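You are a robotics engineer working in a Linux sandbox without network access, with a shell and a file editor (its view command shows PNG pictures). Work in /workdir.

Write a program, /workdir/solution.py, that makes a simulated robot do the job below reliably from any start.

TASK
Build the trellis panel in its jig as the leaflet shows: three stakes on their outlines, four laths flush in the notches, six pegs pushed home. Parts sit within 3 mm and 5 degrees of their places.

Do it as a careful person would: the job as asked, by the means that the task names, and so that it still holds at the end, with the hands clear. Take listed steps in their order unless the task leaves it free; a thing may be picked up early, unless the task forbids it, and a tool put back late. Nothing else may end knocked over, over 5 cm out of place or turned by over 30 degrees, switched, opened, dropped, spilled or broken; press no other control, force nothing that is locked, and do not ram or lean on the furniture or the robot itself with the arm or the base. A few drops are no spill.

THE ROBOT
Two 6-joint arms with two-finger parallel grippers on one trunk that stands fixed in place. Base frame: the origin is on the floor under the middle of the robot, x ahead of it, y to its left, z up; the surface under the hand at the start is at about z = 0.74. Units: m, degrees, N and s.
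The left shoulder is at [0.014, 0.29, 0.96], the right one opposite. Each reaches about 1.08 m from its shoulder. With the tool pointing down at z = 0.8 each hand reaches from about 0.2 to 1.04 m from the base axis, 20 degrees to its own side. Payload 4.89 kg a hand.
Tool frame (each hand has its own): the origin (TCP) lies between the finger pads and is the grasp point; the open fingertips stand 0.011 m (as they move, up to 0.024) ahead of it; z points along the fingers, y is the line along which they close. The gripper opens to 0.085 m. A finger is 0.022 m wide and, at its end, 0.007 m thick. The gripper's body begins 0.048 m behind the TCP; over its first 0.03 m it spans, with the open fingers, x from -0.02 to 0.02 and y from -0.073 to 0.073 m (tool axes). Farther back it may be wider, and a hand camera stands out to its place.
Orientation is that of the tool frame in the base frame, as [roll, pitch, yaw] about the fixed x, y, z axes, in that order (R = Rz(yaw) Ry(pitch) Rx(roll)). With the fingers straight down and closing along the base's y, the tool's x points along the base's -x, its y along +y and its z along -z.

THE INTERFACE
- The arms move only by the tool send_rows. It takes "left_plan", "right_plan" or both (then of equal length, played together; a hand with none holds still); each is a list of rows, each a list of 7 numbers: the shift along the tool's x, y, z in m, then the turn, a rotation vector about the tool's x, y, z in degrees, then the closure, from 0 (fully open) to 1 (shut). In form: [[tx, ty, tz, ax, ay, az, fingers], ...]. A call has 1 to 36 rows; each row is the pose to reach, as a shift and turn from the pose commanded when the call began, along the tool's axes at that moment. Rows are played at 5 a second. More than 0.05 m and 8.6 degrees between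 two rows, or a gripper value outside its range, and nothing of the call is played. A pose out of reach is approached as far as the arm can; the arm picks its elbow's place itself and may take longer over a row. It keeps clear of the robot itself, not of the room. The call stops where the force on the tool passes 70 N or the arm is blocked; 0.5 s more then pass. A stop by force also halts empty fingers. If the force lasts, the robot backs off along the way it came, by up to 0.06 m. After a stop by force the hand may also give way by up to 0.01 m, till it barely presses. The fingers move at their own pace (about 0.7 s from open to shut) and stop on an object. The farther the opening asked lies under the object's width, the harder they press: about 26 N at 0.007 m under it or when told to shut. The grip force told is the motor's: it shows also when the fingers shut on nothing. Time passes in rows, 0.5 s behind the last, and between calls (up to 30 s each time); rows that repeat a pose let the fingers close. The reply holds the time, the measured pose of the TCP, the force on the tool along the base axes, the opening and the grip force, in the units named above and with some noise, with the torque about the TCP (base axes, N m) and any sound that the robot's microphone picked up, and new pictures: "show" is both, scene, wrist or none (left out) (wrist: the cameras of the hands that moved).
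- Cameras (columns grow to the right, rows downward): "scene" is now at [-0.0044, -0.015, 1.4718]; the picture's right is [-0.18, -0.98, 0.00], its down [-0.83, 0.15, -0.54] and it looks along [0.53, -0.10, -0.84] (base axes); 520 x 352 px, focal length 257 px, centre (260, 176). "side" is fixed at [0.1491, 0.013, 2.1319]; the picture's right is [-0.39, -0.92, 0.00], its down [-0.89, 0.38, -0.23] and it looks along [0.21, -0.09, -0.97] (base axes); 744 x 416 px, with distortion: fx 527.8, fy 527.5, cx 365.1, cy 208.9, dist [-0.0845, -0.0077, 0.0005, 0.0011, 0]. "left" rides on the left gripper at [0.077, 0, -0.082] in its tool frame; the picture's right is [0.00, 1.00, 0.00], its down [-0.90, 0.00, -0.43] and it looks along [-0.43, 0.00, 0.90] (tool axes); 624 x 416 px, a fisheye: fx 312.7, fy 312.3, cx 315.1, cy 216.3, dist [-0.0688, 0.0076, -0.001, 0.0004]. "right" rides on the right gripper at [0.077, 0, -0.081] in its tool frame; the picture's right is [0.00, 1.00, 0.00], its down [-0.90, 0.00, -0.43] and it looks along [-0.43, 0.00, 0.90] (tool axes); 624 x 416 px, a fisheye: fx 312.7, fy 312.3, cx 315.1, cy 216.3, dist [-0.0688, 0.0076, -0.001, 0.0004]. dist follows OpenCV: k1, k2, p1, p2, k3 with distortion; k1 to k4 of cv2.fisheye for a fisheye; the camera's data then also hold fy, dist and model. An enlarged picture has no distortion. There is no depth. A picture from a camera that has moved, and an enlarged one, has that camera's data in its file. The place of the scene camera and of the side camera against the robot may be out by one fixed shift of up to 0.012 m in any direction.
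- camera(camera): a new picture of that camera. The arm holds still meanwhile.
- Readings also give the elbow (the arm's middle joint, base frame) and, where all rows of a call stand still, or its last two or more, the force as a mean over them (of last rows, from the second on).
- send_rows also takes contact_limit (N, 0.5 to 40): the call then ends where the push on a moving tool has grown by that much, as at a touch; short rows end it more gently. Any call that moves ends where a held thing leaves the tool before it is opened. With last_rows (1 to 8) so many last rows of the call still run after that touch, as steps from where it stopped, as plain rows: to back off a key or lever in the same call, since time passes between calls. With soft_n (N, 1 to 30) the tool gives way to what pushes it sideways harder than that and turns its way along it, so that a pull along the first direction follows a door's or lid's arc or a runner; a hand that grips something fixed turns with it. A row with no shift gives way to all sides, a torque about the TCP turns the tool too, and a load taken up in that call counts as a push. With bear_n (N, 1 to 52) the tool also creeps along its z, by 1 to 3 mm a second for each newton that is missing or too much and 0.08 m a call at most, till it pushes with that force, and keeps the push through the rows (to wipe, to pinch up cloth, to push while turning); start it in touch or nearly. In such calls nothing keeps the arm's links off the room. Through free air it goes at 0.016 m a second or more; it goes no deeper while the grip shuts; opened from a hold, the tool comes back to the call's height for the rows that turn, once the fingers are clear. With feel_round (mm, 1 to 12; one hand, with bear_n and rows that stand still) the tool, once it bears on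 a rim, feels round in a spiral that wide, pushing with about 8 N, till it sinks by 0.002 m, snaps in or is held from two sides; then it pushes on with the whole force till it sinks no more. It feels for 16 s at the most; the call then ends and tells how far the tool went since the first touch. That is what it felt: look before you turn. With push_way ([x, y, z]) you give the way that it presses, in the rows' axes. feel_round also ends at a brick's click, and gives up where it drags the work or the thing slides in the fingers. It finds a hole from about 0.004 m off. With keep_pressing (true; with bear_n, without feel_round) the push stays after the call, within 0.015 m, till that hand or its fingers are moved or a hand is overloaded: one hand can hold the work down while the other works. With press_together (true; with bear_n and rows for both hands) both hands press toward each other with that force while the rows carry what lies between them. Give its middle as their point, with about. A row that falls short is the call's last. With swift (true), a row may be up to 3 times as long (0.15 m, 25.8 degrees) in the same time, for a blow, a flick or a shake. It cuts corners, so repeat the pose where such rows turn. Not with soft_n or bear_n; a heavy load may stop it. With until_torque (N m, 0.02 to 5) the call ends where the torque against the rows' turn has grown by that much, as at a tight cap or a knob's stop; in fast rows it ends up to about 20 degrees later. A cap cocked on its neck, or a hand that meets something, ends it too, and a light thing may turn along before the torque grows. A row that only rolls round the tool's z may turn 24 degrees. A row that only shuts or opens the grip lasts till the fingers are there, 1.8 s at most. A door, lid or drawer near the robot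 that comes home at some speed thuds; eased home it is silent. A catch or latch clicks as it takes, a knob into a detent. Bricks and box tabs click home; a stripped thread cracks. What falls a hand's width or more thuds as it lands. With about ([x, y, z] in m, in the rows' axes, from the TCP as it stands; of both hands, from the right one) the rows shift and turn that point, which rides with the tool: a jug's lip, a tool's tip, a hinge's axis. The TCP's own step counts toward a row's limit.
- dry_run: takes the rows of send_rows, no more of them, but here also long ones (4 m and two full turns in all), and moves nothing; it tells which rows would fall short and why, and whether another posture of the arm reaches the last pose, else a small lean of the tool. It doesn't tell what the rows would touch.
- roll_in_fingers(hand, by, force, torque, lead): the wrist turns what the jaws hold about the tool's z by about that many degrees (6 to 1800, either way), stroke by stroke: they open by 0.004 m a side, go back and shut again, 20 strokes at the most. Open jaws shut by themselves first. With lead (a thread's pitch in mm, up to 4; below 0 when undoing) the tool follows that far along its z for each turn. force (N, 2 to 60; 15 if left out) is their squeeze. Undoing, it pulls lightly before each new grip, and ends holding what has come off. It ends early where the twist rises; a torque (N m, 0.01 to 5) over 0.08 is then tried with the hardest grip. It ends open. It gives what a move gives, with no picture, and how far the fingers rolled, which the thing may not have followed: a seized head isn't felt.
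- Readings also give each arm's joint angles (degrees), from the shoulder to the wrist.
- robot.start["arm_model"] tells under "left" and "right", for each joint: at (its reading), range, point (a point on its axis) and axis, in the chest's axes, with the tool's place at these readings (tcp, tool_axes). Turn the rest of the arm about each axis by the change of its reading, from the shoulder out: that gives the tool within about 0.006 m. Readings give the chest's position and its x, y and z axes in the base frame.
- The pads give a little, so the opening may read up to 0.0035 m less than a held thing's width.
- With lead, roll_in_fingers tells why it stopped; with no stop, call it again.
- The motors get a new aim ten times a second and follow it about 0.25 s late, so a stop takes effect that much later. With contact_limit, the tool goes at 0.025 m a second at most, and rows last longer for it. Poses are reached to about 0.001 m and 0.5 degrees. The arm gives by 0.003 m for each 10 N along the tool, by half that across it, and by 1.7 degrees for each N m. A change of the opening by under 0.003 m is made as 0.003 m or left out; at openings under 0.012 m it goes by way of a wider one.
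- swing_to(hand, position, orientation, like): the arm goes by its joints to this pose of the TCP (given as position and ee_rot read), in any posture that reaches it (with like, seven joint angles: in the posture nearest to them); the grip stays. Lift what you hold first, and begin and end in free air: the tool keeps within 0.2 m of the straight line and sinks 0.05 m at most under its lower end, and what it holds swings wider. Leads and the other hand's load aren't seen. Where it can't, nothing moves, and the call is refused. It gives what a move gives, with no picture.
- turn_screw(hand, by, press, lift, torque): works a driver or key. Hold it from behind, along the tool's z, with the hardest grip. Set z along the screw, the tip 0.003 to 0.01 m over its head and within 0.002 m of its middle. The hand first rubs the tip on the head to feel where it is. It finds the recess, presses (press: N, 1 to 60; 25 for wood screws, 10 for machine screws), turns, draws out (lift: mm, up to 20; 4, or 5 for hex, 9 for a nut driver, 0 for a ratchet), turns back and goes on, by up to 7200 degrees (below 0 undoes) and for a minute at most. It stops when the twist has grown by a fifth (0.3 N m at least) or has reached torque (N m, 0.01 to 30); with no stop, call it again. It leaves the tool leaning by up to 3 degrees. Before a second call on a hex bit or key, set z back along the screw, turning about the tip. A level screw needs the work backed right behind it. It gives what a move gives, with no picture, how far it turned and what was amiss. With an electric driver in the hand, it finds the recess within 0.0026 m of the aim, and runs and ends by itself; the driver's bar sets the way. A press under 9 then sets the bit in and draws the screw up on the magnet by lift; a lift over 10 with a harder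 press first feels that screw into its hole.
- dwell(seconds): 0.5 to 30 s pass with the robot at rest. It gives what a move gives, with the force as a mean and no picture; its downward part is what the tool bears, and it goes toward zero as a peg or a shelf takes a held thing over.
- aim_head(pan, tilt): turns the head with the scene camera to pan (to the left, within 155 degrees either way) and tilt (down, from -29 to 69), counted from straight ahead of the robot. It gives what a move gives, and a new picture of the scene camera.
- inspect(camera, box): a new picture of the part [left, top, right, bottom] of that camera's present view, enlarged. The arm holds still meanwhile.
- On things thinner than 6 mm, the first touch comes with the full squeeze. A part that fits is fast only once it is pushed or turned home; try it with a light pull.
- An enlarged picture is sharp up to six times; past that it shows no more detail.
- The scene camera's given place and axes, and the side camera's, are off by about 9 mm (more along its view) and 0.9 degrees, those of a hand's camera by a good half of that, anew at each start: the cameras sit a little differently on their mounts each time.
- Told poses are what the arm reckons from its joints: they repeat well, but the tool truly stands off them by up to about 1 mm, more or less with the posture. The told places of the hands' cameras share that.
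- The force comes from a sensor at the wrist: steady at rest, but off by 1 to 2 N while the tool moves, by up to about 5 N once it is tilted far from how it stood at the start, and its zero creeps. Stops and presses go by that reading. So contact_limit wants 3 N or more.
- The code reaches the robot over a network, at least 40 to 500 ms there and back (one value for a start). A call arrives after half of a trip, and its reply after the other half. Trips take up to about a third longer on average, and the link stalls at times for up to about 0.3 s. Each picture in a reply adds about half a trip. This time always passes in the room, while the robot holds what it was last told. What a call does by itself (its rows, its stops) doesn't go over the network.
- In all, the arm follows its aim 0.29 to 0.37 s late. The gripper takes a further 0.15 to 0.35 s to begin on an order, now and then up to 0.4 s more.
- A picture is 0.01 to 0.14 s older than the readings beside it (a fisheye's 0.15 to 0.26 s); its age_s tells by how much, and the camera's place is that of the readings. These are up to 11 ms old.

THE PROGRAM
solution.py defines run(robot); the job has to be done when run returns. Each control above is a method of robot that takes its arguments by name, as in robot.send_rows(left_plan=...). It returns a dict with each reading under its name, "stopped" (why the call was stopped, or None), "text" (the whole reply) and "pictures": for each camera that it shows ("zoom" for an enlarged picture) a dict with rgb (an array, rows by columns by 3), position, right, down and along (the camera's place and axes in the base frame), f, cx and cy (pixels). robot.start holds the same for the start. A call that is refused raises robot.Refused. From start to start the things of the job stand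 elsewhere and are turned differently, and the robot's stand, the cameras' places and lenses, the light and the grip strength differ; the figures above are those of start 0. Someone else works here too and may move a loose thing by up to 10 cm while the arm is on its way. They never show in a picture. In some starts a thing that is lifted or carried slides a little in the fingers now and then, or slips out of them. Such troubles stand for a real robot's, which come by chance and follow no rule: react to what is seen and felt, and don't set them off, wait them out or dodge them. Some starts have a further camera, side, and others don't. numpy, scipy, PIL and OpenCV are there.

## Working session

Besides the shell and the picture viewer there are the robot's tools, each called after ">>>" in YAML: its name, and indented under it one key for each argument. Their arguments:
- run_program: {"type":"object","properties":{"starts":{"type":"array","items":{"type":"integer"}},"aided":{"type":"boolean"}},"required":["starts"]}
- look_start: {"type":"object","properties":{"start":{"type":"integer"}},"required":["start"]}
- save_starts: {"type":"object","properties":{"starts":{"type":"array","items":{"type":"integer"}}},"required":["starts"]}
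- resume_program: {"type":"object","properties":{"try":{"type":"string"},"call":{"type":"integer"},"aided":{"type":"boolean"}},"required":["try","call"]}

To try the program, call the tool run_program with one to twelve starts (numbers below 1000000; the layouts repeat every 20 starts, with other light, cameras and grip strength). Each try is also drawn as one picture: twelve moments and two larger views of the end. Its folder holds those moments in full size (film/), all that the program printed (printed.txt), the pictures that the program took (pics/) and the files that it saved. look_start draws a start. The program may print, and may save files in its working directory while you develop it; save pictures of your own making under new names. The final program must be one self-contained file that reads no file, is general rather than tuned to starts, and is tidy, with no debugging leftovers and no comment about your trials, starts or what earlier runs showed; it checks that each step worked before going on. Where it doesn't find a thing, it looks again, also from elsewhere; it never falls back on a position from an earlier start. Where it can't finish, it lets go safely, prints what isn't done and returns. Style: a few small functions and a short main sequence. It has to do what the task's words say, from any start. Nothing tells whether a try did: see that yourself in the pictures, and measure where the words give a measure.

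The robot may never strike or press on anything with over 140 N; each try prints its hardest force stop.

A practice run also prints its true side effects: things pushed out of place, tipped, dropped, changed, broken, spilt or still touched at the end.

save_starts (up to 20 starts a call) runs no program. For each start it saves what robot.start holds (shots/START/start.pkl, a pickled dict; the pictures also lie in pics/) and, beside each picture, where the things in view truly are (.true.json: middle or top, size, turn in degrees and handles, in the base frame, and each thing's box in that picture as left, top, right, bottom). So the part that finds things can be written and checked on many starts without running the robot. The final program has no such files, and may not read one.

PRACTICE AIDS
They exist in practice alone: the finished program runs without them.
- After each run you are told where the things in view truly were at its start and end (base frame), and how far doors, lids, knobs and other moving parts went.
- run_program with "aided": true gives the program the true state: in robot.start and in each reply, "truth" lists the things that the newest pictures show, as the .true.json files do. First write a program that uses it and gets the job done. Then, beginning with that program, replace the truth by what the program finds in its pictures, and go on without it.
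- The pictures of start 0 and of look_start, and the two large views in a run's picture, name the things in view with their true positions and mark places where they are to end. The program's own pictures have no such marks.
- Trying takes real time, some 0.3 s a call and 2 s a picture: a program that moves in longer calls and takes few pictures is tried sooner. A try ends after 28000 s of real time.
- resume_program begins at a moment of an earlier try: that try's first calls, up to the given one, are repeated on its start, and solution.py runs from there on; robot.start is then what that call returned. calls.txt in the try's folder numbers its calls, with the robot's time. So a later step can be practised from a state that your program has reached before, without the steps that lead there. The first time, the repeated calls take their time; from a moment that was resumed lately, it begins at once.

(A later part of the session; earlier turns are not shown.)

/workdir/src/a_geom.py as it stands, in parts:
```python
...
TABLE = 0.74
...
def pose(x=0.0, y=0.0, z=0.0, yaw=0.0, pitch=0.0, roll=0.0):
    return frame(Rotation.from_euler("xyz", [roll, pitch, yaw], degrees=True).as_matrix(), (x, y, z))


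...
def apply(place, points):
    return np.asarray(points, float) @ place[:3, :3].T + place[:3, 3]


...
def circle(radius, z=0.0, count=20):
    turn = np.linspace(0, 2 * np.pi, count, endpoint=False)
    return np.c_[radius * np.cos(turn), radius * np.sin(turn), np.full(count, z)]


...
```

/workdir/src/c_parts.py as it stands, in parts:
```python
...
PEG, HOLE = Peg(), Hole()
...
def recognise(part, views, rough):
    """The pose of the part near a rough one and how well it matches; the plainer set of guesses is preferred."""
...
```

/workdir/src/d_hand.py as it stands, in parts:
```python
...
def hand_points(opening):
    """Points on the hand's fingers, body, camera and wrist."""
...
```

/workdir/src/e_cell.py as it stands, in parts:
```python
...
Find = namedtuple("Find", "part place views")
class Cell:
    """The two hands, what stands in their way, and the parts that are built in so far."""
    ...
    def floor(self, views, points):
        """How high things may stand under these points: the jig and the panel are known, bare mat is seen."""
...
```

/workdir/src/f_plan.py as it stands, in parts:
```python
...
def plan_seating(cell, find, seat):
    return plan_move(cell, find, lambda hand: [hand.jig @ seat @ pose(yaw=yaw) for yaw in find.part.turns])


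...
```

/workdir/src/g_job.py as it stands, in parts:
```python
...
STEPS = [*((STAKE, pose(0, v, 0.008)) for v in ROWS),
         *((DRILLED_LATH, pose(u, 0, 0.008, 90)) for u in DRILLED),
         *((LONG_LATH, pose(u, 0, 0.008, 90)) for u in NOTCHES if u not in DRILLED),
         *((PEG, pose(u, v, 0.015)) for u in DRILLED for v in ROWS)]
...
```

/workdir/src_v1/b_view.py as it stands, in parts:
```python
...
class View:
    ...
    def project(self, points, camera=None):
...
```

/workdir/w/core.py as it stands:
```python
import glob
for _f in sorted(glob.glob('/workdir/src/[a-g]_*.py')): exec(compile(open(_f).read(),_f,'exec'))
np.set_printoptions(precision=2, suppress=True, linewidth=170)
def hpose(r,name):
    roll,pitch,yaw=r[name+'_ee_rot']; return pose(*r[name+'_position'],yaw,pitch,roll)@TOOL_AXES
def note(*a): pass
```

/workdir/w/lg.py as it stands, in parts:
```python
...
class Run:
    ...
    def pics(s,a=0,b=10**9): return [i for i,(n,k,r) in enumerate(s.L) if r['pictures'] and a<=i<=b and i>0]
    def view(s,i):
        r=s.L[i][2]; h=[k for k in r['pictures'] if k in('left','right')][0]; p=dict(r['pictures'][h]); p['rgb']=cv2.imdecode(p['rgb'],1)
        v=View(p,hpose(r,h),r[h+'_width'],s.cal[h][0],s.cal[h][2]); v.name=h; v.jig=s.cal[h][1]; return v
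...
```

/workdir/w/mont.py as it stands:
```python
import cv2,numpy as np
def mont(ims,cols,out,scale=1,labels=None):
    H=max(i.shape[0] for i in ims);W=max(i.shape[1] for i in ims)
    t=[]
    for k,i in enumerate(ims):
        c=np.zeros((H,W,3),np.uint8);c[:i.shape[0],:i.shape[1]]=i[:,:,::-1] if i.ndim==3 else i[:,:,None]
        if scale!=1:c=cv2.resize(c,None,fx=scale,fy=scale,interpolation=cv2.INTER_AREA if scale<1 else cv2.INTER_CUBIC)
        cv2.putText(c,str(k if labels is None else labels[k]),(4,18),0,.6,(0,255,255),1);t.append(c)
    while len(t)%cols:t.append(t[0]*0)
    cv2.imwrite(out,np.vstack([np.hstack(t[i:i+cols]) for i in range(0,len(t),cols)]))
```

>>> run_program:
  starts: [0,1,5,7,11,18]

```text
start 0: the program ran to its end; ended at 1237 s after 621 calls; force stops 0; side effects: none; picture: runs/011_start0/film.png
truly, at the start (base frame, m): notched stake middle [0.318, -0.296, 0.748], turned -93.0 degrees; notched stake middle [0.377, -0.177, 0.748], turned -88.0 degrees; notched stake middle [0.42, -0.13, 0.748], turned -90.0 degrees; drilled lath middle [0.655, 0.068, 0.748], turned 115.0 degrees; long lath middle [0.409, 0.095, 0.748], turned 0.0 degrees; long lath middle [0.62, 0.218, 0.748], turned -163.0 degrees; drilled lath middle [0.396, 0.178, 0.748], turned -30.0 degrees; wooden peg middle [0.538, -0.52, 0.754], turned 171.0 degrees; wooden peg middle [0.626, -0.476, 0.754], turned 158.0 degrees; wooden peg middle [0.612, -0.385, 0.754], turned 80.0 degrees; wooden peg middle [0.371, -0.442, 0.754], turned 69.0 degrees; wooden peg middle [0.399, -0.39, 0.754], turned 31.0 degrees; wooden peg middle [0.532, -0.37, 0.754], turned -31.0 degrees; leaflet middle [0.858, -0.119, 0.873], turned -88.0 degrees;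 peg holder middle [0.515, -0.44, 0.751], turned -90.0 degrees; masking tape middle [0.87, 0.31, 0.752], turned -90.0 degrees
truly, at the end (base frame, m): notched stake middle [0.488, -0.14, 0.76], turned -90.0 degrees; notched stake middle [0.548, -0.14, 0.76], turned -90.0 degrees; notched stake middle [0.608, -0.14, 0.76], turned -90.0 degrees; drilled lath middle [0.548, -0.29, 0.76], turned -180.0 degrees; long lath middle [0.548, -0.215, 0.76], turned 0.0 degrees; long lath middle [0.548, -0.14, 0.76], turned -180.0 degrees; drilled lath middle [0.547, -0.065, 0.76], turned 0.0 degrees; wooden peg middle [0.547, -0.065, 0.767], turned -173.0 degrees; wooden peg middle [0.487, -0.29, 0.767], turned -128.0 degrees; wooden peg middle [0.608, -0.29, 0.767], turned 78.0 degrees; wooden peg middle [0.608, -0.065, 0.767], turned 71.0 degrees; wooden peg middle [0.548, -0.29, 0.767], turned 30.0 degrees; wooden peg middle [0.487, -0.066, 0.767], turned -31.0 degrees; grooved post middle [0.432, 0.735, 0.811], turned 90.0 degrees; grooved post middle [0.358, 0.735, 0.811], turned 0.0 degrees; short side board middle [0.565, 0.696, 0.77], turned 0.0 degrees
The panel is built.

start 1: the program ran to its end; ended at 2042 s after 989 calls; force stops 0; side effects: none; picture: runs/011_start1/film.png
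truly, at the start (base frame, m): notched stake middle [0.476, -0.024, 0.748], turned -90.0 degrees; notched stake middle [0.519, 0.055, 0.748], turned -91.0 degrees; notched stake middle [0.57, -0.002, 0.748], turned -89.0 degrees; drilled lath middle [0.646, 0.261, 0.748], turned 0.0 degrees; long lath middle [0.663, 0.207, 0.748], turned -1.0 degrees; long lath middle [0.632, 0.322, 0.748], turned 5.0 degrees; drilled lath middle [0.638, 0.445, 0.748], turned -83.0 degrees; wooden peg middle [0.524, -0.345, 0.754], turned 81.0 degrees; wooden peg middle [0.454, -0.258, 0.754], turned 140.0 degrees; wooden peg middle [0.517, -0.196, 0.754], turned 116.0 degrees; wooden peg middle [0.571, -0.28, 0.754], turned 89.0 degrees; wooden peg middle [0.804, -0.127, 0.754], turned 89.0 degrees; wooden peg middle [0.874, -0.259, 0.754], turned 88.0 degrees; peg holder middle [0.665, -0.34, 0.751], turned -90.0 degrees
truly, at the end (base frame, m): notched stake middle [0.638, -0.04, 0.76], turned -90.0 degrees; notched stake middle [0.698, -0.04, 0.76], turned -90.0 degrees; notched stake middle [0.758, -0.04, 0.76], turned -90.0 degrees; drilled lath middle [0.699, -0.19, 0.76], turned 0.0 degrees; long lath middle [0.699, -0.115, 0.76], turned 0.0 degrees; long lath middle [0.696, -0.04, 0.768], turned 0.0 degrees; drilled lath middle [0.698, 0.035, 0.76], turned 0.0 degrees; wooden peg middle [0.583, -0.075, 0.747], turned -105.0 degrees; wooden peg middle [0.699, 0.035, 0.767], turned 139.0 degrees; wooden peg middle [0.699, -0.19, 0.767], turned 104.0 degrees; wooden peg middle [0.639, -0.19, 0.767], turned 85.0 degrees; wooden peg middle [0.758, -0.19, 0.767], turned 84.0 degrees; wooden peg middle [0.758, 0.035, 0.767], turned 72.0 degrees; grooved post middle [0.508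, 0.835, 0.811], turned 0.0 degrees; grooved post middle [0.582, 0.835, 0.811], turned 90.0 degrees; post holder middle [0.545, 0.875, 0.754], turned -90.0 degrees
peg: stopped in row 7 (right hand): the held thing left the tool
peg: stopped in row 3 (left hand): the held thing left the tool
peg: the right hand didn't get hold of the peg
peg: the right hand didn't get hold of the peg
peg: the right hand didn't get hold of the peg
peg: the right hand didn't get hold of the peg
peg: the right hand didn't get hold of the peg
peg: the right hand didn't get hold of the peg
peg: the right hand didn't get hold of the peg
peg: the right hand didn't get hold of the peg
peg: the right hand didn't get hold of the peg
peg: the right hand didn't get hold of the peg
peg: the right hand didn't get hold of the peg
Stopped, as a peg could not be built in. Not in place: peg

start 5: the program ran to its end; ended at 1352 s after 693 calls; force stops 0; side effects: none; picture: runs/011_start5/film.png
truly, at the start (base frame, m): notched stake middle [0.464, -0.14, 0.748], turned -95.0 degrees; notched stake middle [0.549, -0.187, 0.748], turned -88.0 degrees; notched stake middle [0.599, -0.134, 0.748], turned -90.0 degrees; drilled lath middle [0.653, 0.152, 0.748], turned 3.0 degrees; long lath middle [0.583, 0.079, 0.748], turned 3.0 degrees; long lath middle [0.789, 0.221, 0.748], turned 6.0 degrees; drilled lath middle [0.545, 0.283, 0.748], turned 41.0 degrees; wooden peg middle [0.636, -0.354, 0.754], turned -164.0 degrees; wooden peg middle [0.782, -0.504, 0.754], turned 102.0 degrees; wooden peg middle [0.761, -0.351, 0.754], turned 49.0 degrees; wooden peg middle [0.832, -0.132, 0.754], turned 43.0 degrees; wooden peg middle [0.522, -0.433, 0.754], turned 11.0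 degrees; wooden peg middle [0.62, -0.562, 0.754], turned 148.0 degrees; peg holder middle [0.665, -0.44, 0.751], turned -90.0 degrees
truly, at the end (base frame, m): notched stake middle [0.698, -0.141, 0.76], turned -90.0 degrees; notched stake middle [0.758, -0.141, 0.76], turned -90.0 degrees; notched stake middle [0.638, -0.14, 0.76], turned -90.0 degrees; drilled lath middle [0.697, -0.29, 0.76], turned 0.0 degrees; long lath middle [0.698, -0.215, 0.76], turned 0.0 degrees; long lath middle [0.698, -0.14, 0.76], turned 0.0 degrees; drilled lath middle [0.697, -0.066, 0.76], turned 0.0 degrees; wooden peg middle [0.637, -0.29, 0.767], turned -77.0 degrees; wooden peg middle [0.697, -0.065, 0.767], turned 98.0 degrees; wooden peg middle [0.697, -0.29, 0.767], turned -26.0 degrees; wooden peg middle [0.757, -0.291, 0.767], turned 49.0 degrees; wooden peg middle [0.757, -0.065, 0.767], turned 8.0 degrees; wooden peg middle [0.637, -0.065, 0.767], turned 151.0 degrees; grooved post middle [0.508, 0.735, 0.811], turned 0.0 degrees; grooved post middle [0.582, 0.735, 0.811], turned 90.0 degrees; post holder middle [0.545, 0.775, 0.754], turned -90.0 degrees
The panel is built.

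start 7: the program ran to its end; ended at 3558 s after 1455 calls; force stops 0; side effects: none; picture: runs/011_start7/film.png
truly, at the start (base frame, m): notched stake middle [0.421, -0.132, 0.748], turned -93.0 degrees; notched stake middle [0.49, -0.058, 0.748], turned -90.0 degrees; notched stake middle [0.773, -0.338, 0.748], turned 89.0 degrees; drilled lath middle [0.637, 0.428, 0.748], turned -46.0 degrees; long lath middle [0.645, 0.164, 0.748], turned 5.0 degrees; long lath middle [0.628, 0.276, 0.748], turned -13.0 degrees; drilled lath middle [0.605, 0.21, 0.748], turned 180.0 degrees; wooden peg middle [0.451, -0.498, 0.754], turned -158.0 degrees; wooden peg middle [0.556, -0.046, 0.754], turned 136.0 degrees; wooden peg middle [0.557, -0.156, 0.754], turned 15.0 degrees; wooden peg middle [0.504, -0.374, 0.754], turned 121.0 degrees; wooden peg middle [0.501, -0.307, 0.754], turned -90.0 degrees; wooden peg middle [0.46, -0.372, 0.754], turned -92.0 degrees; peg holder middle [0.615, -0.39, 0.751], turned -90.0 degrees; leaflet middle [0.916, -0.075, 0.873], turned -86.0 degrees; masking tape middle [0.97, 0.36, 0.752], turned -90.0 degrees
truly, at the end (base frame, m): notched stake middle [0.648, -0.09, 0.76], turned -90.0 degrees; notched stake middle [0.708, -0.09, 0.76], turned -90.0 degrees; notched stake middle [0.588, -0.09, 0.76], turned -90.0 degrees; drilled lath middle [0.648, -0.015, 0.76], turned 0.0 degrees; long lath middle [0.648, -0.165, 0.76], turned 0.0 degrees; long lath middle [0.648, -0.09, 0.76], turned 0.0 degrees; drilled lath middle [0.648, -0.24, 0.76], turned -180.0 degrees; wooden peg middle [0.648, -0.015, 0.767], turned -159.0 degrees; wooden peg middle [0.479, 0.0, 0.747], turned 93.0 degrees; wooden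 peg middle [0.708, -0.24, 0.767], turned 14.0 degrees; wooden peg middle [0.588, -0.24, 0.767], turned 120.0 degrees; wooden peg middle [0.648, -0.24, 0.767], turned -92.0 degrees; wooden peg middle [0.708, -0.015, 0.767], turned -94.0 degrees; grooved post middle [0.458, 0.785, 0.811], turned 0.0 degrees; grooved post middle [0.532, 0.785, 0.811], turned 90.0 degrees; post holder middle [0.495, 0.825, 0.754], turned -90.0 degrees
peg: the right hand didn't get hold of the peg
Stopped, as a peg could not be built in. Not in place: peg

start 11: the program ran to its end; ended at 4250 s after 1551 calls; force stops 0; side effects: none; picture: runs/011_start11/film.png
truly, at the start (base frame, m): notched stake middle [0.305, 0.002, 0.748], turned -93.0 degrees; notched stake middle [0.368, -0.005, 0.748], turned -86.0 degrees; notched stake middle [0.426, 0.026, 0.748], turned -91.0 degrees; drilled lath middle [0.479, 0.332, 0.748], turned 2.0 degrees; long lath middle [0.497, 0.267, 0.748], turned -4.0 degrees; long lath middle [0.509, 0.395, 0.748], turned -8.0 degrees; drilled lath middle [0.445, 0.489, 0.748], turned 171.0 degrees; wooden peg middle [0.514, -0.38, 0.754], turned 179.0 degrees; wooden peg middle [0.46, -0.228, 0.754], turned -85.0 degrees; wooden peg middle [0.527, -0.228, 0.747], turned -176.0 degrees; wooden peg middle [0.439, -0.378, 0.754], turned 95.0 degrees; wooden peg middle [0.687, -0.172, 0.754], turned 81.0 degrees; wooden peg middle [0.415, -0.277, 0.754], turned 168.0 degrees; peg holder middle [0.515, -0.29, 0.751], turned -90.0 degrees; leaflet middle [0.814, 0.096, 0.873], turned -103.0 degrees
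truly, at the end (base frame, m): notched stake middle [0.488, 0.01, 0.76], turned -90.0 degrees; notched stake middle [0.548, 0.01, 0.76], turned -90.0 degrees; notched stake middle [0.608, 0.011, 0.76], turned -90.0 degrees; drilled lath middle [0.547, -0.14, 0.76], turned 0.0 degrees; long lath middle [0.548, -0.065, 0.76], turned 0.0 degrees; long lath middle [0.548, 0.01, 0.76], turned 0.0 degrees; drilled lath middle [0.548, 0.085, 0.76], turned -180.0 degrees; wooden peg middle [0.487, -0.14, 0.767], turned 178.0 degrees; wooden peg middle [0.547, 0.085, 0.767], turned -10.0 degrees; wooden peg middle [0.378, -0.07, 0.747], turned 125.0 degrees; wooden peg middle [0.608, 0.085, 0.767], turned 97.0 degrees; wooden peg middle [0.607, -0.14, 0.767], turned 67.0 degrees; wooden peg middle [0.547, -0.14, 0.767], turned 166.0 degrees; grooved post middle [0.432, 0.885, 0.811], turned 90.0 degrees; grooved post middle [0.358, 0.885, 0.811], turned 0.0 degrees; short side board middle [0.565, 0.846, 0.77], turned 0.0 degrees
Stopped, as a peg could not be built in. Not in place: peg

start 18: the program ran to its end; ended at 1271 s after 642 calls; force stops 0; side effects: none; picture: runs/011_start18/film.png
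truly, at the start (base frame, m): notched stake middle [0.506, -0.17, 0.748], turned -90.0 degrees; notched stake middle [0.561, -0.131, 0.748], turned -89.0 degrees; notched stake middle [0.609, -0.123, 0.748], turned -93.0 degrees; drilled lath middle [0.658, 0.155, 0.748], turned 3.0 degrees; long lath middle [0.735, 0.102, 0.748], turned -7.0 degrees; long lath middle [0.69, 0.221, 0.748], turned 5.0 degrees; drilled lath middle [0.744, 0.352, 0.748], turned 148.0 degrees; wooden peg middle [0.61, -0.389, 0.754], turned 95.0 degrees; wooden peg middle [0.756, -0.35, 0.754], turned 168.0 degrees; wooden peg middle [0.597, -0.425, 0.754], turned 168.0 degrees; wooden peg middle [0.522, -0.443, 0.754], turned -169.0 degrees; wooden peg middle [0.853, -0.39, 0.754], turned 58.0 degrees; wooden peg middle [0.55, -0.353, 0.754], turned -96.0 degrees; peg holder middle [0.715, -0.44, 0.751], turned -90.0 degrees; leaflet middle [1.009, -0.032, 0.873], turned -106.0 degrees
truly, at the end (base frame, m): notched stake middle [0.748, -0.14, 0.76], turned -90.0 degrees; notched stake middle [0.688, -0.14, 0.76], turned -90.0 degrees; notched stake middle [0.808, -0.14, 0.76], turned -90.0 degrees; drilled lath middle [0.748, -0.29, 0.76], turned 0.0 degrees; long lath middle [0.748, -0.215, 0.76], turned 0.0 degrees; long lath middle [0.748, -0.14, 0.76], turned 0.0 degrees; drilled lath middle [0.748, -0.065, 0.76], turned 0.0 degrees; wooden peg middle [0.688, -0.29, 0.767], turned 98.0 degrees; wooden peg middle [0.808, -0.29, 0.767], turned 91.0 degrees; wooden peg middle [0.748, -0.066, 0.767], turned 170.0 degrees; wooden peg middle [0.688, -0.065, 0.767], turned -164.0 degrees; wooden peg middle [0.748, -0.29, 0.767], turned 55.0 degrees; wooden peg middle [0.808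, -0.065, 0.767], turned -97.0 degrees; grooved post middle [0.558, 0.735, 0.811], turned 0.0 degrees; grooved post middle [0.632, 0.735, 0.811], turned 90.0 degrees; post holder middle [0.595, 0.775, 0.754], turned -90.0 degrees
The panel is built.
```

```bash
cd /workdir; cut -c1-150 runs/011_start1/notes.txt | grep -v -e hover -e "grip " | awk '$1>215' | sed -n '1,48p'; echo ...; cut -c1-150 runs/011_start1/notes.txt | awk '$1>590' | grep -v -e hover| sed -n '1,50p'
```

```text
222 in hand [ 0.01 -0.1   0.59] [-0.   -0.01  0.13] 0.859
227 lowered [-0.17 -0.22  0.54]
237 pressed 20 0.242 0.2
245 pressed 20 -0.057 0.7
260 examined drilled lath [654.74 322.22 748.  ] [654.2  323.68 748.18] 4.734 [0. 0. 1.] 0.148
266 examined drilled lath [639.74 445.22 748.  ] [638.53 445.33 748.11] -83.476 [0. 0. 1.] 0.938
266 plans (np.float64(0.3), 'left', -83, np.float64(1.0), 0.032) False
280 in hand [-0.11  0.31  0.68] [-0.   -0.26  0.  ] 0.857
285 lowered [ 0.06 -0.89  0.48]
294 pressed 20 -0.542 18.1
302 pressed 20 -0.342 1.0
313 examined peg [ 806.82 -129.89  754.  ] [ 804.05 -127.25  754.13] 0.135 [0. 0. 1.] 0.986
317 plans (np.float64(0.5), 'right', 0, np.float64(1.0), 0.026000000000000002) True
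344 examined long lath [664.08 205.12 748.  ] [662.64 207.51 748.15] 179.496 [0. 0. 1.] 0.984
344 plans (np.float64(0.0), 'left', -1, np.float64(1.0), 0.032) False
358 in hand [-0.14  0.32  0.64] [-0.   -0.02  0.15] 0.878
363 lowered [-0.26 -0.06  0.5 ]
372 pressed 20 -0.539 18.6
380 pressed 20 -0.639 18.6
393 examined long lath [635.41 319.32 748.  ] [632.08 321.83 748.47] 4.725 [ 0. -0.  1.] 0.934
393 plans (np.float64(0.0), 'left', 5, np.float64(1.0), 0.032) False
407 in hand [0.03 0.17 0.68] [-0.   -0.16 -0.21] 0.905
412 lowered [-0.16 -0.16  0.64]
421 pressed 20 -0.441 18.7
429 pressed 20 -0.441 0.4
442 examined peg [524.01   1.8  754.  ] [526.64   0.85 754.12] 1.28 [-0. -0.  1.] 0.986
442 plans (np.float64(0.0), 'right', 0, np.float64(1.0), 0.026000000000000002) False
457 in hand [ 0.5  -0.37  0.02] [ 0.86 -0.06  0.03] 1.0
457 hole [ 0.24  0.15 -0.01] 1.0
462 lowered [ 0.1  -0.11 -0.61]
471 pressed 20 -0.158 2.0
481 examined peg [ 514.74 -200.01  754.  ] [ 517.14 -196.43  753.98] 0.797 [-0.  0.  1.] 1.0
481 plans (np.float64(0.0), 'right', 0, np.float64(1.0), 0.026000000000000002) False
495 in hand [-0.09 -0.05 -0.03] [-0.13  0.12  0.04] 1.0
495 hole [ 0.43  0.53 -0.01] 1.0
500 lowered [ 0.01 -0.13 -0.32]
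509 pressed 20 0.042 2.7
519 examined peg [ 568.37 -285.4   754.  ] [ 570.62 -280.71  754.06] 2.364 [ 0. -0.  1.] 0.986
519 plans (np.float64(0.0), 'right', 0, np.float64(1.0), 0.026000000000000002) False
533 in hand [-0.1  -0.57 -0.01] [-0.01 -0.26  0.  ] 1.0
533 hole [ 0.51 -0.44 -0.01] 1.0
538 lowered [-0.4   0.49 -0.39]
547 pressed 20 -0.057 1.5
558 examined peg [ 876.25 -264.61  754.  ] [ 874.28 -259.57  754.21] 1.275 [-0.  0.  1.] 0.964
558 plans (np.float64(0.1), 'right', 15, np.float64(1.0), 0.026000000000000002) False
573 in hand [0.62 0.09 0.31] [-0.6  -0.89 -0.01] 1.0
573 hole [-0.15 -0.12 -0.01] 1.0
578 lowered [ 0.22 -0.05 -0.28]
...
597 examined peg [ 521.08 -350.02  754.  ] [ 523.64 -345.88  754.14] 1.041 [-0. -0.  1.] 0.929
597 plans (np.float64(0.0), 'right', 0, np.float64(1.0), 0.026000000000000002) False
606 grip -0.369 0.014 35.4
609 !!stop stopped in row 7 (right hand): the held thing left the tool; the commanded pose is now the measured one
611 FAILED stopped in row 7 (right hand): the held thing left the tool
622 examined peg [ 453.02 -254.61  754.  ] [ 454.04 -258.08  753.89] -0.207 [-0. -0.  1.] 0.973
622 plans (np.float64(0.0), 'right', 0, np.float64(1.0), 0.026000000000000002) False
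631 grip 0.244 0.014 35.8
636 in hand [ 0.14 -0.38  0.37] [-0.39  0.05 -0.01] 1.0
636 hole [-0.05 -0.06 -0.01] 1.0
641 lowered [ 0.56  0.09 -0.03]
650 pressed 20 -0.061 18.6
662 examined peg [785.33 -49.39 754.  ] [771.78 -58.16 753.98] 0.152 [ 0. -0.  1.] 0.105
680 examined peg [786.18 -34.59 754.  ] [761.24 -56.4  765.66] -8.839 [-0.99 -0.01 -0.15] 0.244
686 examined peg [587.94 -45.56 754.  ] [588.75 -53.92 747.08] -15.235 [-1. -0. -0.] 0.808
692 examined peg [ 784.68 -108.09  754.  ] [ 761.85 -130.18  766.42] -0.549 [-0.99  0.   -0.12] 0.321
698 examined peg [ 725.15 -295.15  754.  ] [ 722.55 -307.04  761.7 ] -145.611 [-1. -0. -0.] 0.19
704 examined peg [ 785.05 -124.57  754.  ] [ 771.99 -133.15  754.02] -1.524 [0. 0. 1.] 0.289
710 examined peg [ 611.33 -124.39  754.  ] [ 623.99 -137.41  759.67] 137.245 [-0.69 -0.04  0.72] 0.377
716 examined peg [ 598.78 -294.24  754.  ] [ 599.29 -301.71  752.7 ] -0.187 [-0.22 -0.02 -0.98] 0.368
723 examined peg [1029.18  445.41  754.  ] [1048.95  419.39  760.94] 129.654 [-0.63  0.13  0.76] 0.45
725 plans (np.float64(30.2), 'right', -15, np.float64(0.53), 0.019) (np.float64(24.6), 'left', -15, np.float64(1.0), 0.026000000000000002) False
732 !!stop stopped in row 3 (left hand): the held thing left the tool; the commanded pose is now the measured one
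734 FAILED stopped in row 3 (left hand): the held thing left the tool
743 examined peg [705.53 -43.66 754.  ] [690.46 -55.35 769.87] -0.049 [-0.05  0.05  1.  ] 0.276
749 examined peg [588.53 -75.16 754.  ] [582.94 -75.81 747.3 ] -15.162 [-1.   -0.   -0.01] 0.924
749 plans (np.float64(5.1), 'right', -15, np.float64(0.53), 0.026000000000000002) False
759 FAILED the right hand didn't get hold of the peg
768 examined peg [713.58 -23.3  754.  ] [724.25  -5.94 784.96] 178.928 [-1.   -0.    0.05] 0.175
774 examined peg [590.58 -77.3  754.  ] [583.28 -75.68 747.27] -15.781 [-1.   -0.    0.01] 0.927
774 plans (np.float64(5.1), 'right', -16, np.float64(0.53), 0.026000000000000002) False
784 FAILED the right hand didn't get hold of the peg
794 examined peg [590.49 -76.76 754.  ] [583.21 -75.91 747.04] -15.39 [-1. -0.  0.] 0.836
808 examined peg [593.34 -84.12 754.  ] [582.99 -75.73 747.73] -15.495 [-1.   -0.   -0.02] 0.909
808 plans (np.float64(5.1), 'right', -15, np.float64(0.53), 0.026000000000000002) False
818 FAILED the right hand didn't get hold of the peg
827 examined peg [590.25 -76.75 754.  ] [583.05 -75.81 747.41] -15.131 [-1. -0. -0.] 0.891
827 plans (np.float64(5.1), 'right', -15, np.float64(0.53), 0.026000000000000002) False
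837 FAILED the right hand didn't get hold of the peg
846 examined peg [ 777.8  -180.58  754.  ] [ 765.94 -190.53  772.16] -176.093 [-0.99  0.   -0.12] 0.593
852 examined peg [590.3  -77.08 754.  ] [583.13 -75.71 747.48] -15.519 [-1.   -0.   -0.01] 0.855
852 plans (np.float64(5.1), 'right', -16, np.float64(0.53), 0.026000000000000002) False
862 FAILED the right hand didn't get hold of the peg
871 examined peg [590.53 -77.32 754.  ] [583.26 -75.78 747.14] -15.551 [-1. -0.  0.] 0.964
871 plans (np.float64(5.1), 'right', -16, np.float64(0.53), 0.026000000000000002) False
881 FAILED the right hand didn't get hold of the peg
890 examined peg [590.17 -76.83 754.  ] [582.83 -75.74 747.76] -15.074 [-1.  0.  0.] 0.891
890 plans (np.float64(5.1), 'right', -15, np.float64(0.53), 0.026000000000000002) False
900 FAILED the right hand didn't get hold of the peg
909 examined peg [711.49 -22.   754.  ] [715.44  -5.51 754.02] 0.281 [0. 0. 1.] 0.122
```

```bash
cd /workdir; for s in 7 11; do echo == $s; cut -c1-150 runs/011_start$s/notes.txt | grep -e "examined peg" -e plans -e FAILED -e drag -e '!!' | awk 'NR>7' | sed -n '1,34p'; done
```

```text
== 7
318 examined peg [ 558.57 -156.41  754.  ] [ 556.42 -155.76  753.56] -0.3 [-0.39  0.01  0.92] 0.878
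322 plans (np.float64(0.1), 'left', -2, np.float64(1.0), 0.026000000000000002) True
350 plans (np.float64(0.0), 'right', 5, np.float64(1.0), 0.032) False
399 plans (np.float64(0.1), 'left', -13, np.float64(1.0), 0.032) False
447 examined peg [505.15 -46.89 754.  ] [496.21 -46.99 746.97] 1.252 [-1.    0.   -0.01] 0.87
455 examined peg [475.15   1.11 754.  ] [477.98   0.04 753.52] 0.26 [0. 0. 1.] 0.833
455 plans (np.float64(0.0), 'right', 0, np.float64(1.0), 0.026000000000000002) False
494 examined peg [504.11 -46.98 754.  ] [496.29 -47.08 747.1 ] 0.846 [-1.   -0.   -0.01] 0.889
500 examined peg [ 498.11 -310.98  754.  ] [ 500.75 -306.76  754.02] 0.824 [-0. -0.  1.] 0.875
500 plans (np.float64(0.0), 'right', 0, np.float64(1.0), 0.026000000000000002) False
538 examined peg [503.64 -47.69 754.  ] [496.39 -46.93 747.19] 0.561 [-1.    0.   -0.02] 0.897
544 examined peg [ 500.64 -379.19  754.  ] [ 503.99 -374.22  753.81] 0.606 [-0. -0.  1.] 0.872
544 plans (np.float64(0.0), 'right', 0, np.float64(1.0), 0.026000000000000002) False
582 examined peg [ 456.48 -375.69  754.  ] [ 460.29 -372.03  753.95] 0.594 [-0. -0.  1.] 0.975
582 plans (np.float64(0.0), 'right', 0, np.float64(1.0), 0.026000000000000002) False
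620 examined peg [ 448.69 -502.53  754.  ] [ 451.06 -497.58  754.19] 0.335 [-0.  0.  1.] 0.8
620 plans (np.float64(0.0), 'right', 0, np.float64(1.0), 0.026000000000000002) False
658 examined peg [504.16 -47.47 754.  ] [496.39 -46.93 746.74] 0.783 [-1.    0.   -0.02] 0.907
668 examined peg [738.82 -95.96 754.  ] [ 711.73 -106.12  763.93] -4.936 [-1.   -0.    0.03] 0.182
674 examined peg [555.82 -94.46 754.  ] [ 575.66 -114.32  755.61] 172.287 [-0.57  0.19  0.8 ] 0.221
690 examined peg [735.03 -81.71 754.  ] [710.25 -72.92 765.23] -0.863 [-0.67  0.02  0.74] 0.25
693 plans (np.float64(11.1), 'right', 1, np.float64(0.53), 0.026000000000000002) (np.float64(0.0), 'left', 1, np.float64(1.0), 0.026000000000000002) F
719 examined peg [485.91  -1.79 754.  ] [477.61   1.19 746.65] 1.083 [-1.    0.   -0.01] 0.889
734 examined peg [734.38 -83.83 754.  ] [711.75 -74.62 765.06] 9.219 [-0.99  0.02 -0.12] 0.154
744 examined peg [ 737.06 -155.95  754.  ] [ 711.59 -146.67  765.62] -7.365 [-0.99 -0.01 -0.14] 0.218
754 examined peg [740.14 -94.47 754.  ] [ 711.53 -105.65  764.25] -6.43 [-1.    0.    0.04] 0.195
760 examined peg [555.64 -94.47 754.  ] [ 574.45 -112.45  758.38] 171.959 [-0.58  0.2   0.79] 0.228
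763 plans (np.float64(9.1), 'right', 1, np.float64(0.53), 0.026000000000000002) (np.float64(0.0), 'left', 1, np.float64(1.0), 0.026000000000000002) Fa
789 examined peg [485.94 -70.42 754.  ] [477.77 -70.95 746.31] 1.176 [-1.   -0.   -0.01] 0.889
804 examined peg [ 734.4  -156.63  754.  ] [ 711.63 -144.83  754.01] 0.118 [0. 0. 1.] 0.227
816 examined peg [737.72 -81.39 754.  ] [711.71 -73.9  765.43] 13.734 [-1.    0.02 -0.06] 0.256
824 examined peg [738.34 -94.56 754.  ] [ 711.79 -105.63  765.72] -14.396 [-1.   -0.01 -0.09] 0.182
830 examined peg [556.84 -94.56 754.  ] [ 573.51 -110.62  760.06] 170.191 [-0.62  0.23  0.75] 0.263
833 plans (np.float64(21.1), 'right', 1, np.float64(0.53), 0.026000000000000002) (np.float64(0.0), 'left', 1, np.float64(1.0), 0.026000000000000002) F
== 11
392 examined peg [ 526.6  -215.58  754.  ] [ 526.33 -227.38  747.49] 92.684 [-1.   0.  -0.1] 0.585
398 examined peg [ 690.1  -175.08  754.  ] [ 687.09 -171.93  753.92] -0.617 [0. 0. 1.] 0.893
398 plans (np.float64(0.1), 'right', 15, np.float64(1.0), 0.026000000000000002) False
438 examined peg [ 414.62 -280.55  754.  ] [ 415.42 -276.86  753.96] 0.777 [-0.  0.  1.] 0.905
438 plans (np.float64(0.0), 'right', 0, np.float64(1.0), 0.026000000000000002) False
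478 examined peg [ 515.03 -385.96  754.  ] [ 514.52 -380.08  753.92] -0.117 [0. 0. 1.] 0.918
478 plans (np.float64(0.0), 'right', 0, np.float64(1.0), 0.026000000000000002) False
515 examined peg [ 527.56 -216.16  754.  ] [ 526.75 -227.37  746.45] 94.774 [-1.   -0.    0.02] 0.698
521 examined peg [ 439.06 -381.16  754.  ] [ 439.52 -377.65  753.84] 0.061 [ 0. -0.  1.] 0.952
521 plans (np.float64(0.0), 'right', 0, np.float64(1.0), 0.026000000000000002) False
563 examined peg [ 461.17 -226.08  754.  ] [ 459.62 -227.67  753.92] -0.369 [0. 0. 1.] 0.833
563 plans (np.float64(0.3), 'right', -75, np.float64(1.0), 0.026000000000000002) False
603 examined peg [ 527.19 -215.77  754.  ] [ 526.76 -227.4   746.6 ] 94.342 [-1.   -0.   -0.01] 0.642
614 examined peg [638.63   3.93 754.  ] [616.05  -5.62 754.05] -0.244 [-0. -0.  1.] 0.108
620 examined peg [458.63   2.43 754.  ] [472.93 -10.37 761.69] 174.554 [-0.67  0.12  0.73] 0.263
629 examined peg [ 523.55 -217.63  754.  ] [ 526.6  -227.3   746.44] 93.847 [-1.   -0.   -0.01] 0.667
641 examined peg [634.52 -55.46 754.  ] [621.23 -78.64 756.79] -0.093 [-0.08  0.01  1.  ] 0.342
648 examined peg [634.52  18.04 754.  ] [623.21  28.13 754.07] -1.176 [0. 0. 1.] 0.108
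652 plans (np.float64(21.8), 'right', 94, np.float64(0.53), 0.026000000000000002) (np.float64(0.4), 'right', 94, np.float64(1.0), 0.026000000000000002
681 examined peg [387.72  -0.69 754.  ] [378.8   -0.4  746.29] 4.136 [-1.    0.   -0.01] 0.962
696 examined peg [456.64   1.76 754.  ] [471.69 -12.42 767.27] 0.121 [-0.16  0.01 -0.99] 0.181
705 examined peg [634.3  -54.51 754.  ] [611.49 -48.54 764.81] 14.793 [-1.  -0.  -0.1] 0.154
712 examined peg [634.3   18.99 754.  ] [617.5   26.73 767.07] 25.644 [-0.99 -0.04 -0.13] 0.218
722 examined peg [639.39   3.34 754.  ] [619.32  -5.35 754.06] -0.988 [-0.  0.  1.] 0.139
730 examined peg [388.29   6.4  754.  ] [379.04  -0.01 746.61] 3.916 [-1.    0.   -0.01] 0.923
732 plans (np.float64(21.1), 'left', 4, np.float64(0.53), 0.026000000000000002) (np.float64(0.1), 'right', 4, np.float64(1.0), 0.026000000000000002) F
761 examined peg [386.15 -70.19 754.  ] [377.53 -69.58 746.42] -26.093 [-1.    0.05 -0.01] 0.927
778 examined peg [637.74   4.55 754.  ] [611.53  -4.32 765.08] -9.21 [-0.99 -0.01 -0.13] 0.192
784 examined peg [757.74 144.05 754.  ] [755.99 137.54 789.85] -147.613 [-0.74  0.24  0.62] 0.412
792 examined peg [634.59  17.99 754.  ] [611.85  29.07 766.18] -7.49 [-0.96 -0.02 -0.29] 0.282
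799 examined peg [634.59 -57.01 754.  ] [615.8  -78.55 766.02] -1.707 [-1.    0.   -0.08] 0.309
809 examined peg [387.99 -60.43 754.  ] [377.34 -69.35 746.78] -26.024 [-1.  0.  0.] 0.945
812 plans (np.float64(21.2), 'left', -26, np.float64(0.53), 0.026000000000000002) (np.float64(0.1), 'right', -26, np.float64(1.0), 0.02600000000000000
839 examined peg [386.78   0.9  754.  ] [378.76   0.7  746.79] 3.946 [-1.  0. -0.] 0.926
```

```bash
cd /workdir/w; awk '$1>=722 && $1<=785' ../runs/011_start1/notes.txt | cut -c1-150; cat > t1.py <<'E'
from lg import *
R=Run('011_start1');h='right'
for i in range(749,760):
    n,k,r=R.L[i]; p=k.get(h+'_plan',[]); print(i,r['clock'],len(p),r[h+'_position'],r[h+'_ee_rot'],r[h+'_width'],r[h+'_ft_force'],(r['stopped'] or '')[:20])
P=R.pics(680,760); print(P)
ims=[R.view(i).picture['rgb'] for i in (682,686,727,745,749,752) if i in P]
mont(ims,3,'/tmp/a.png')
E
python t1.py
```

```text
723 examined peg [1029.18  445.41  754.  ] [1048.95  419.39  760.94] 129.654 [-0.63  0.13  0.76] 0.45
725 plans (np.float64(30.2), 'right', -15, np.float64(0.53), 0.019) (np.float64(24.6), 'left', -15, np.float64(1.0), 0.026000000000000002) False
728 hover 0.909
732 !!stop stopped in row 3 (left hand): the held thing left the tool; the commanded pose is now the measured one
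734 FAILED stopped in row 3 (left hand): the held thing left the tool
743 examined peg [705.53 -43.66 754.  ] [690.46 -55.35 769.87] -0.049 [-0.05  0.05  1.  ] 0.276
749 examined peg [588.53 -75.16 754.  ] [582.94 -75.81 747.3 ] -15.162 [-1.   -0.   -0.01] 0.924
749 plans (np.float64(5.1), 'right', -15, np.float64(0.53), 0.026000000000000002) False
752 hover 1.0
759 FAILED the right hand didn't get hold of the peg
768 examined peg [713.58 -23.3  754.  ] [724.25  -5.94 784.96] 178.928 [-1.   -0.    0.05] 0.175
774 examined peg [590.58 -77.3  754.  ] [583.28 -75.68 747.27] -15.781 [-1.   -0.    0.01] 0.927
774 plans (np.float64(5.1), 'right', -16, np.float64(0.53), 0.026000000000000002) False
777 hover 1.0
784 FAILED the right hand didn't get hold of the peg
749 1532.5 2 [0.5909, -0.0827, 0.8488] [-180.0, 22.1, 109.9] 0.0851 [0.0, 0.1, 1.0] 
750 1539.0 20 [0.601, -0.0804, 0.8134] [179.9, -57.7, 165.1] 0.0851 [0.9, -0.2, -0.7] 
751 1541.1 3 [0.6012, -0.0805, 0.8135] [179.9, -57.8, 165.0] 0.0265 [0.7, 0.1, -1.1] 
752 1542.2 2 [0.6012, -0.0805, 0.8135] [179.9, -57.8, 165.0] 0.0265 [0.6, -0.1, -0.8] 
753 1543.8 4 [0.6009, -0.0806, 0.7828] [180.0, -58.0, 165.0] 0.0265 [0.6, -0.5, -1.0] 
754 1545.1 3 [0.6009, -0.0807, 0.7841] [180.0, -58.0, 165.0] 0.0265 [0.8, -0.7, -0.5] 
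755 1546.4 3 [0.6017, -0.0808, 0.7829] [180.0, -58.0, 164.5] 0.0265 [0.6, -0.1, -0.1] 
756 1547.7 3 [0.6007, -0.0806, 0.784] [-179.1, -57.8, 164.2] 0.0265 [1.3, -0.2, -0.8] 
757 1549.3 7 [0.6003, -0.0806, 0.7767] [-179.5, -58.0, 164.6] 0.0265 [1.0, -0.6, 0.8] stopped in row 5 (ri
758 1550.6 3 [0.6002, -0.0806, 0.7767] [-179.5, -58.0, 164.6] 0.0265 [1.2, -0.6, 1.0] 
759 1552.3 5 [0.6011, -0.0807, 0.8166] [-179.6, -58.0, 164.6] 0.0265 [0.7, -0.1, -0.9] 
[680, 682, 684, 686, 688, 690, 692, 694, 696, 698, 700, 702, 704, 706, 708, 710, 712, 714, 716, 719, 721, 723, 725, 728, 737, 739, 741, 743, 745, 747, 749, 752]
```

View /tmp/a.png

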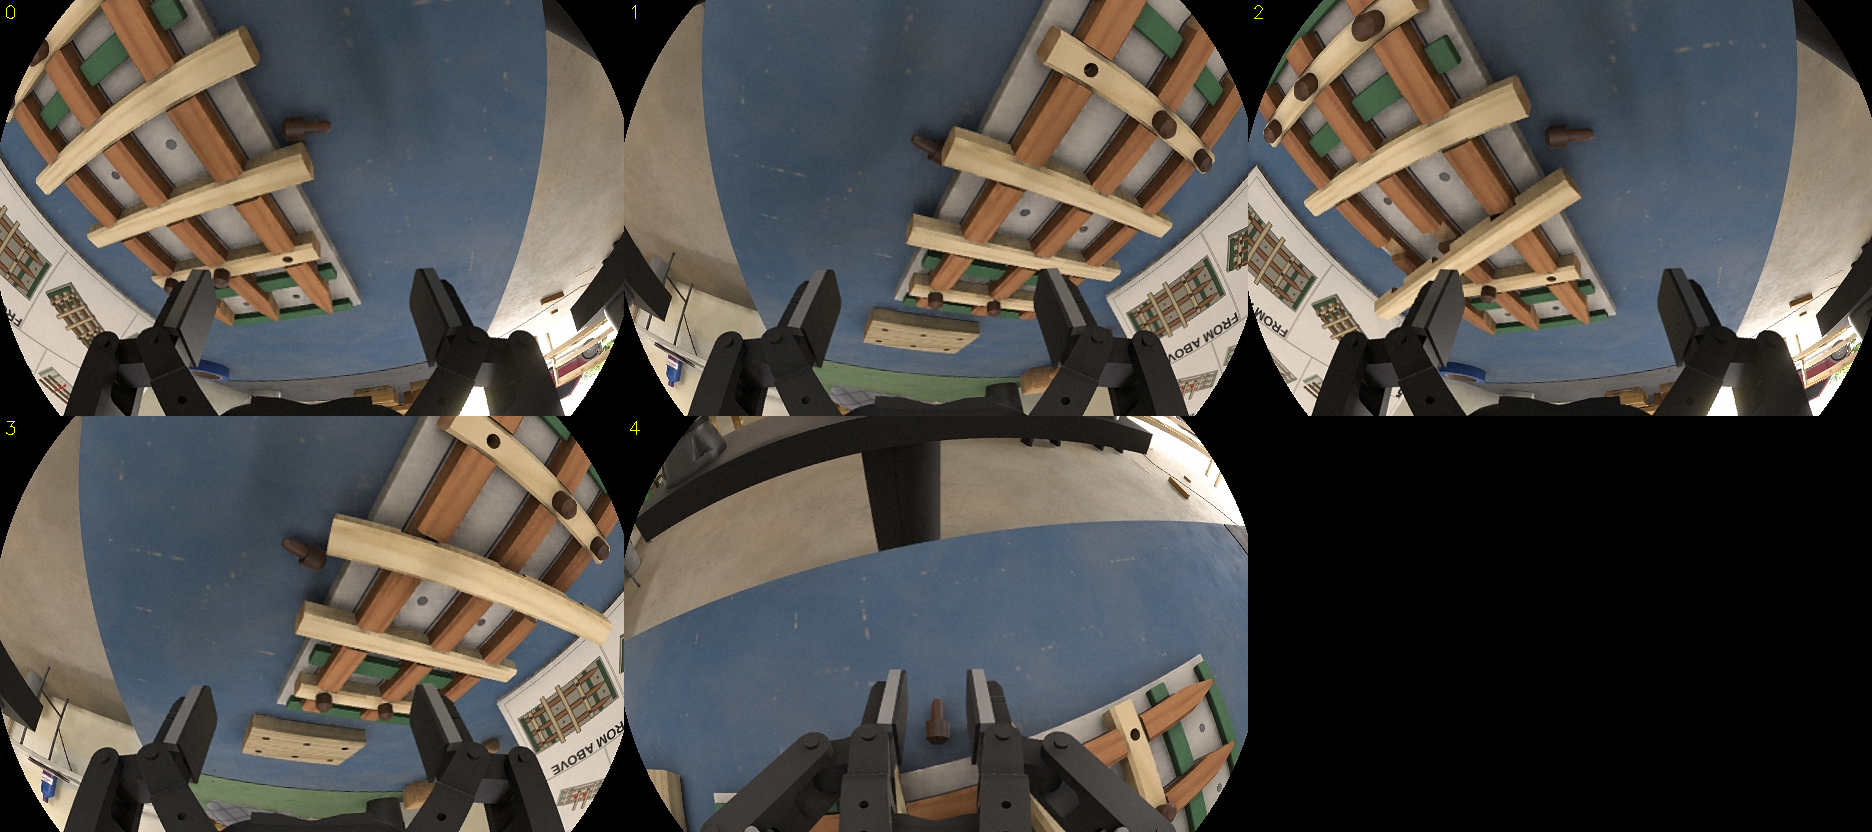

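```bash
cd /workdir/w; cat >> lg.py <<'E'
class _Fake:
    def __init__(s,start): s.start=start
def mkcell(R,built=0):
    c=Cell(_Fake(R.L[0][2]))
    for h in c.hands: h.mount,h.jig,h.mat_colour=R.cal[h.name]
    c.leaflet=R.cal['leaflet']; c.built=STEPS[:built]
    return c
E
cat > t1.py <<'E'
from lg import *
ims=[]
for run,i,r in (('011_start7',719,(.478,.001)),('011_start7',789,(.478,-.071)),('011_start11',730,(.379,0))):
    R=Run(run); c=mkcell(R,12); V=[R.view(j) for j in R.pics(0,i)[-3:]]
    p,m=recognise(PEG,V,pose(*r,.754)); f=Find(PEG,p,V); pl=plan_seating(c,f,STEPS[12][1])
    H=hand_points(pl.opening); P=apply(pl.grip,H); b=P[:,2]<c.floor(V,P)
    print(pl.cost,p[:3,3],p[:3,2]); print(np.c_[H[b],P[b]]*1000)
    for v in V:
        im=v.picture['rgb'].copy()
        for q in v.project(P[b]*(1,1,0)+(0,0,TABLE)): cv2.circle(im,tuple(np.int32(q)),1,(0,255,0),-1)
        im[v.mat<0.5]//=2
        ims.append(im)
mont(ims[:6],3,'/tmp/a.png')
E
python t1.py
```

```text
9.080428545900293 [0.48 0.   0.75] [ 1.    0.02 -0.01]
[[ 12.   -13.   -24.68 482.   -11.73 739.51]
 [ 12.   -22.   -24.68 482.17 -20.73 739.51]
 [ 12.    13.   -24.68 481.51  14.26 739.51]
 [ 12.    22.   -24.68 481.34  23.26 739.51]]
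21.084278255411434 [ 0.48 -0.07  0.75] [ 1.    0.02 -0.01]
[[ 12.   -14.   -23.68 483.05 -84.85 739.65]
 [ 12.   -17.   -23.68 483.11 -87.85 739.65]
 [ 12.   -21.   -23.68 483.19 -91.85 739.65]
 [ 12.    14.   -23.68 482.47 -56.85 739.65]
 [ 12.    17.   -23.68 482.41 -53.85 739.65]
 [ 12.    21.   -23.68 482.33 -49.86 739.65]
 [ 12.   -13.   -24.68 482.18 -83.87 739.12]
 [ 12.   -22.   -24.68 482.36 -92.86 739.12]
 [ 12.    13.   -24.68 481.64 -57.87 739.12]
 [ 12.    22.   -24.68 481.46 -48.87 739.12]]
21.091974363498817 [ 0.38 -0.    0.75] [ 1.    0.07 -0.01]
[[ 12.   -14.   -23.68 384.98 -13.64 739.99]
 [ 12.   -17.   -23.68 385.18 -16.63 739.99]
 [ 12.   -21.   -23.68 385.45 -20.62 739.99]
 [ 12.    14.   -23.68 383.06  14.29 739.99]
 [ 12.    17.   -23.68 382.86  17.29 739.99]
 [ 12.    21.   -23.68 382.59  21.28 739.99]
 [ 12.   -13.   -24.68 384.06 -12.7  739.46]
 [ 12.   -22.   -24.68 384.68 -21.68 739.46]
 [ 12.    13.   -24.68 382.29  13.24 739.46]
 [ 12.    22.   -24.68 381.67  22.22 739.46]]
```

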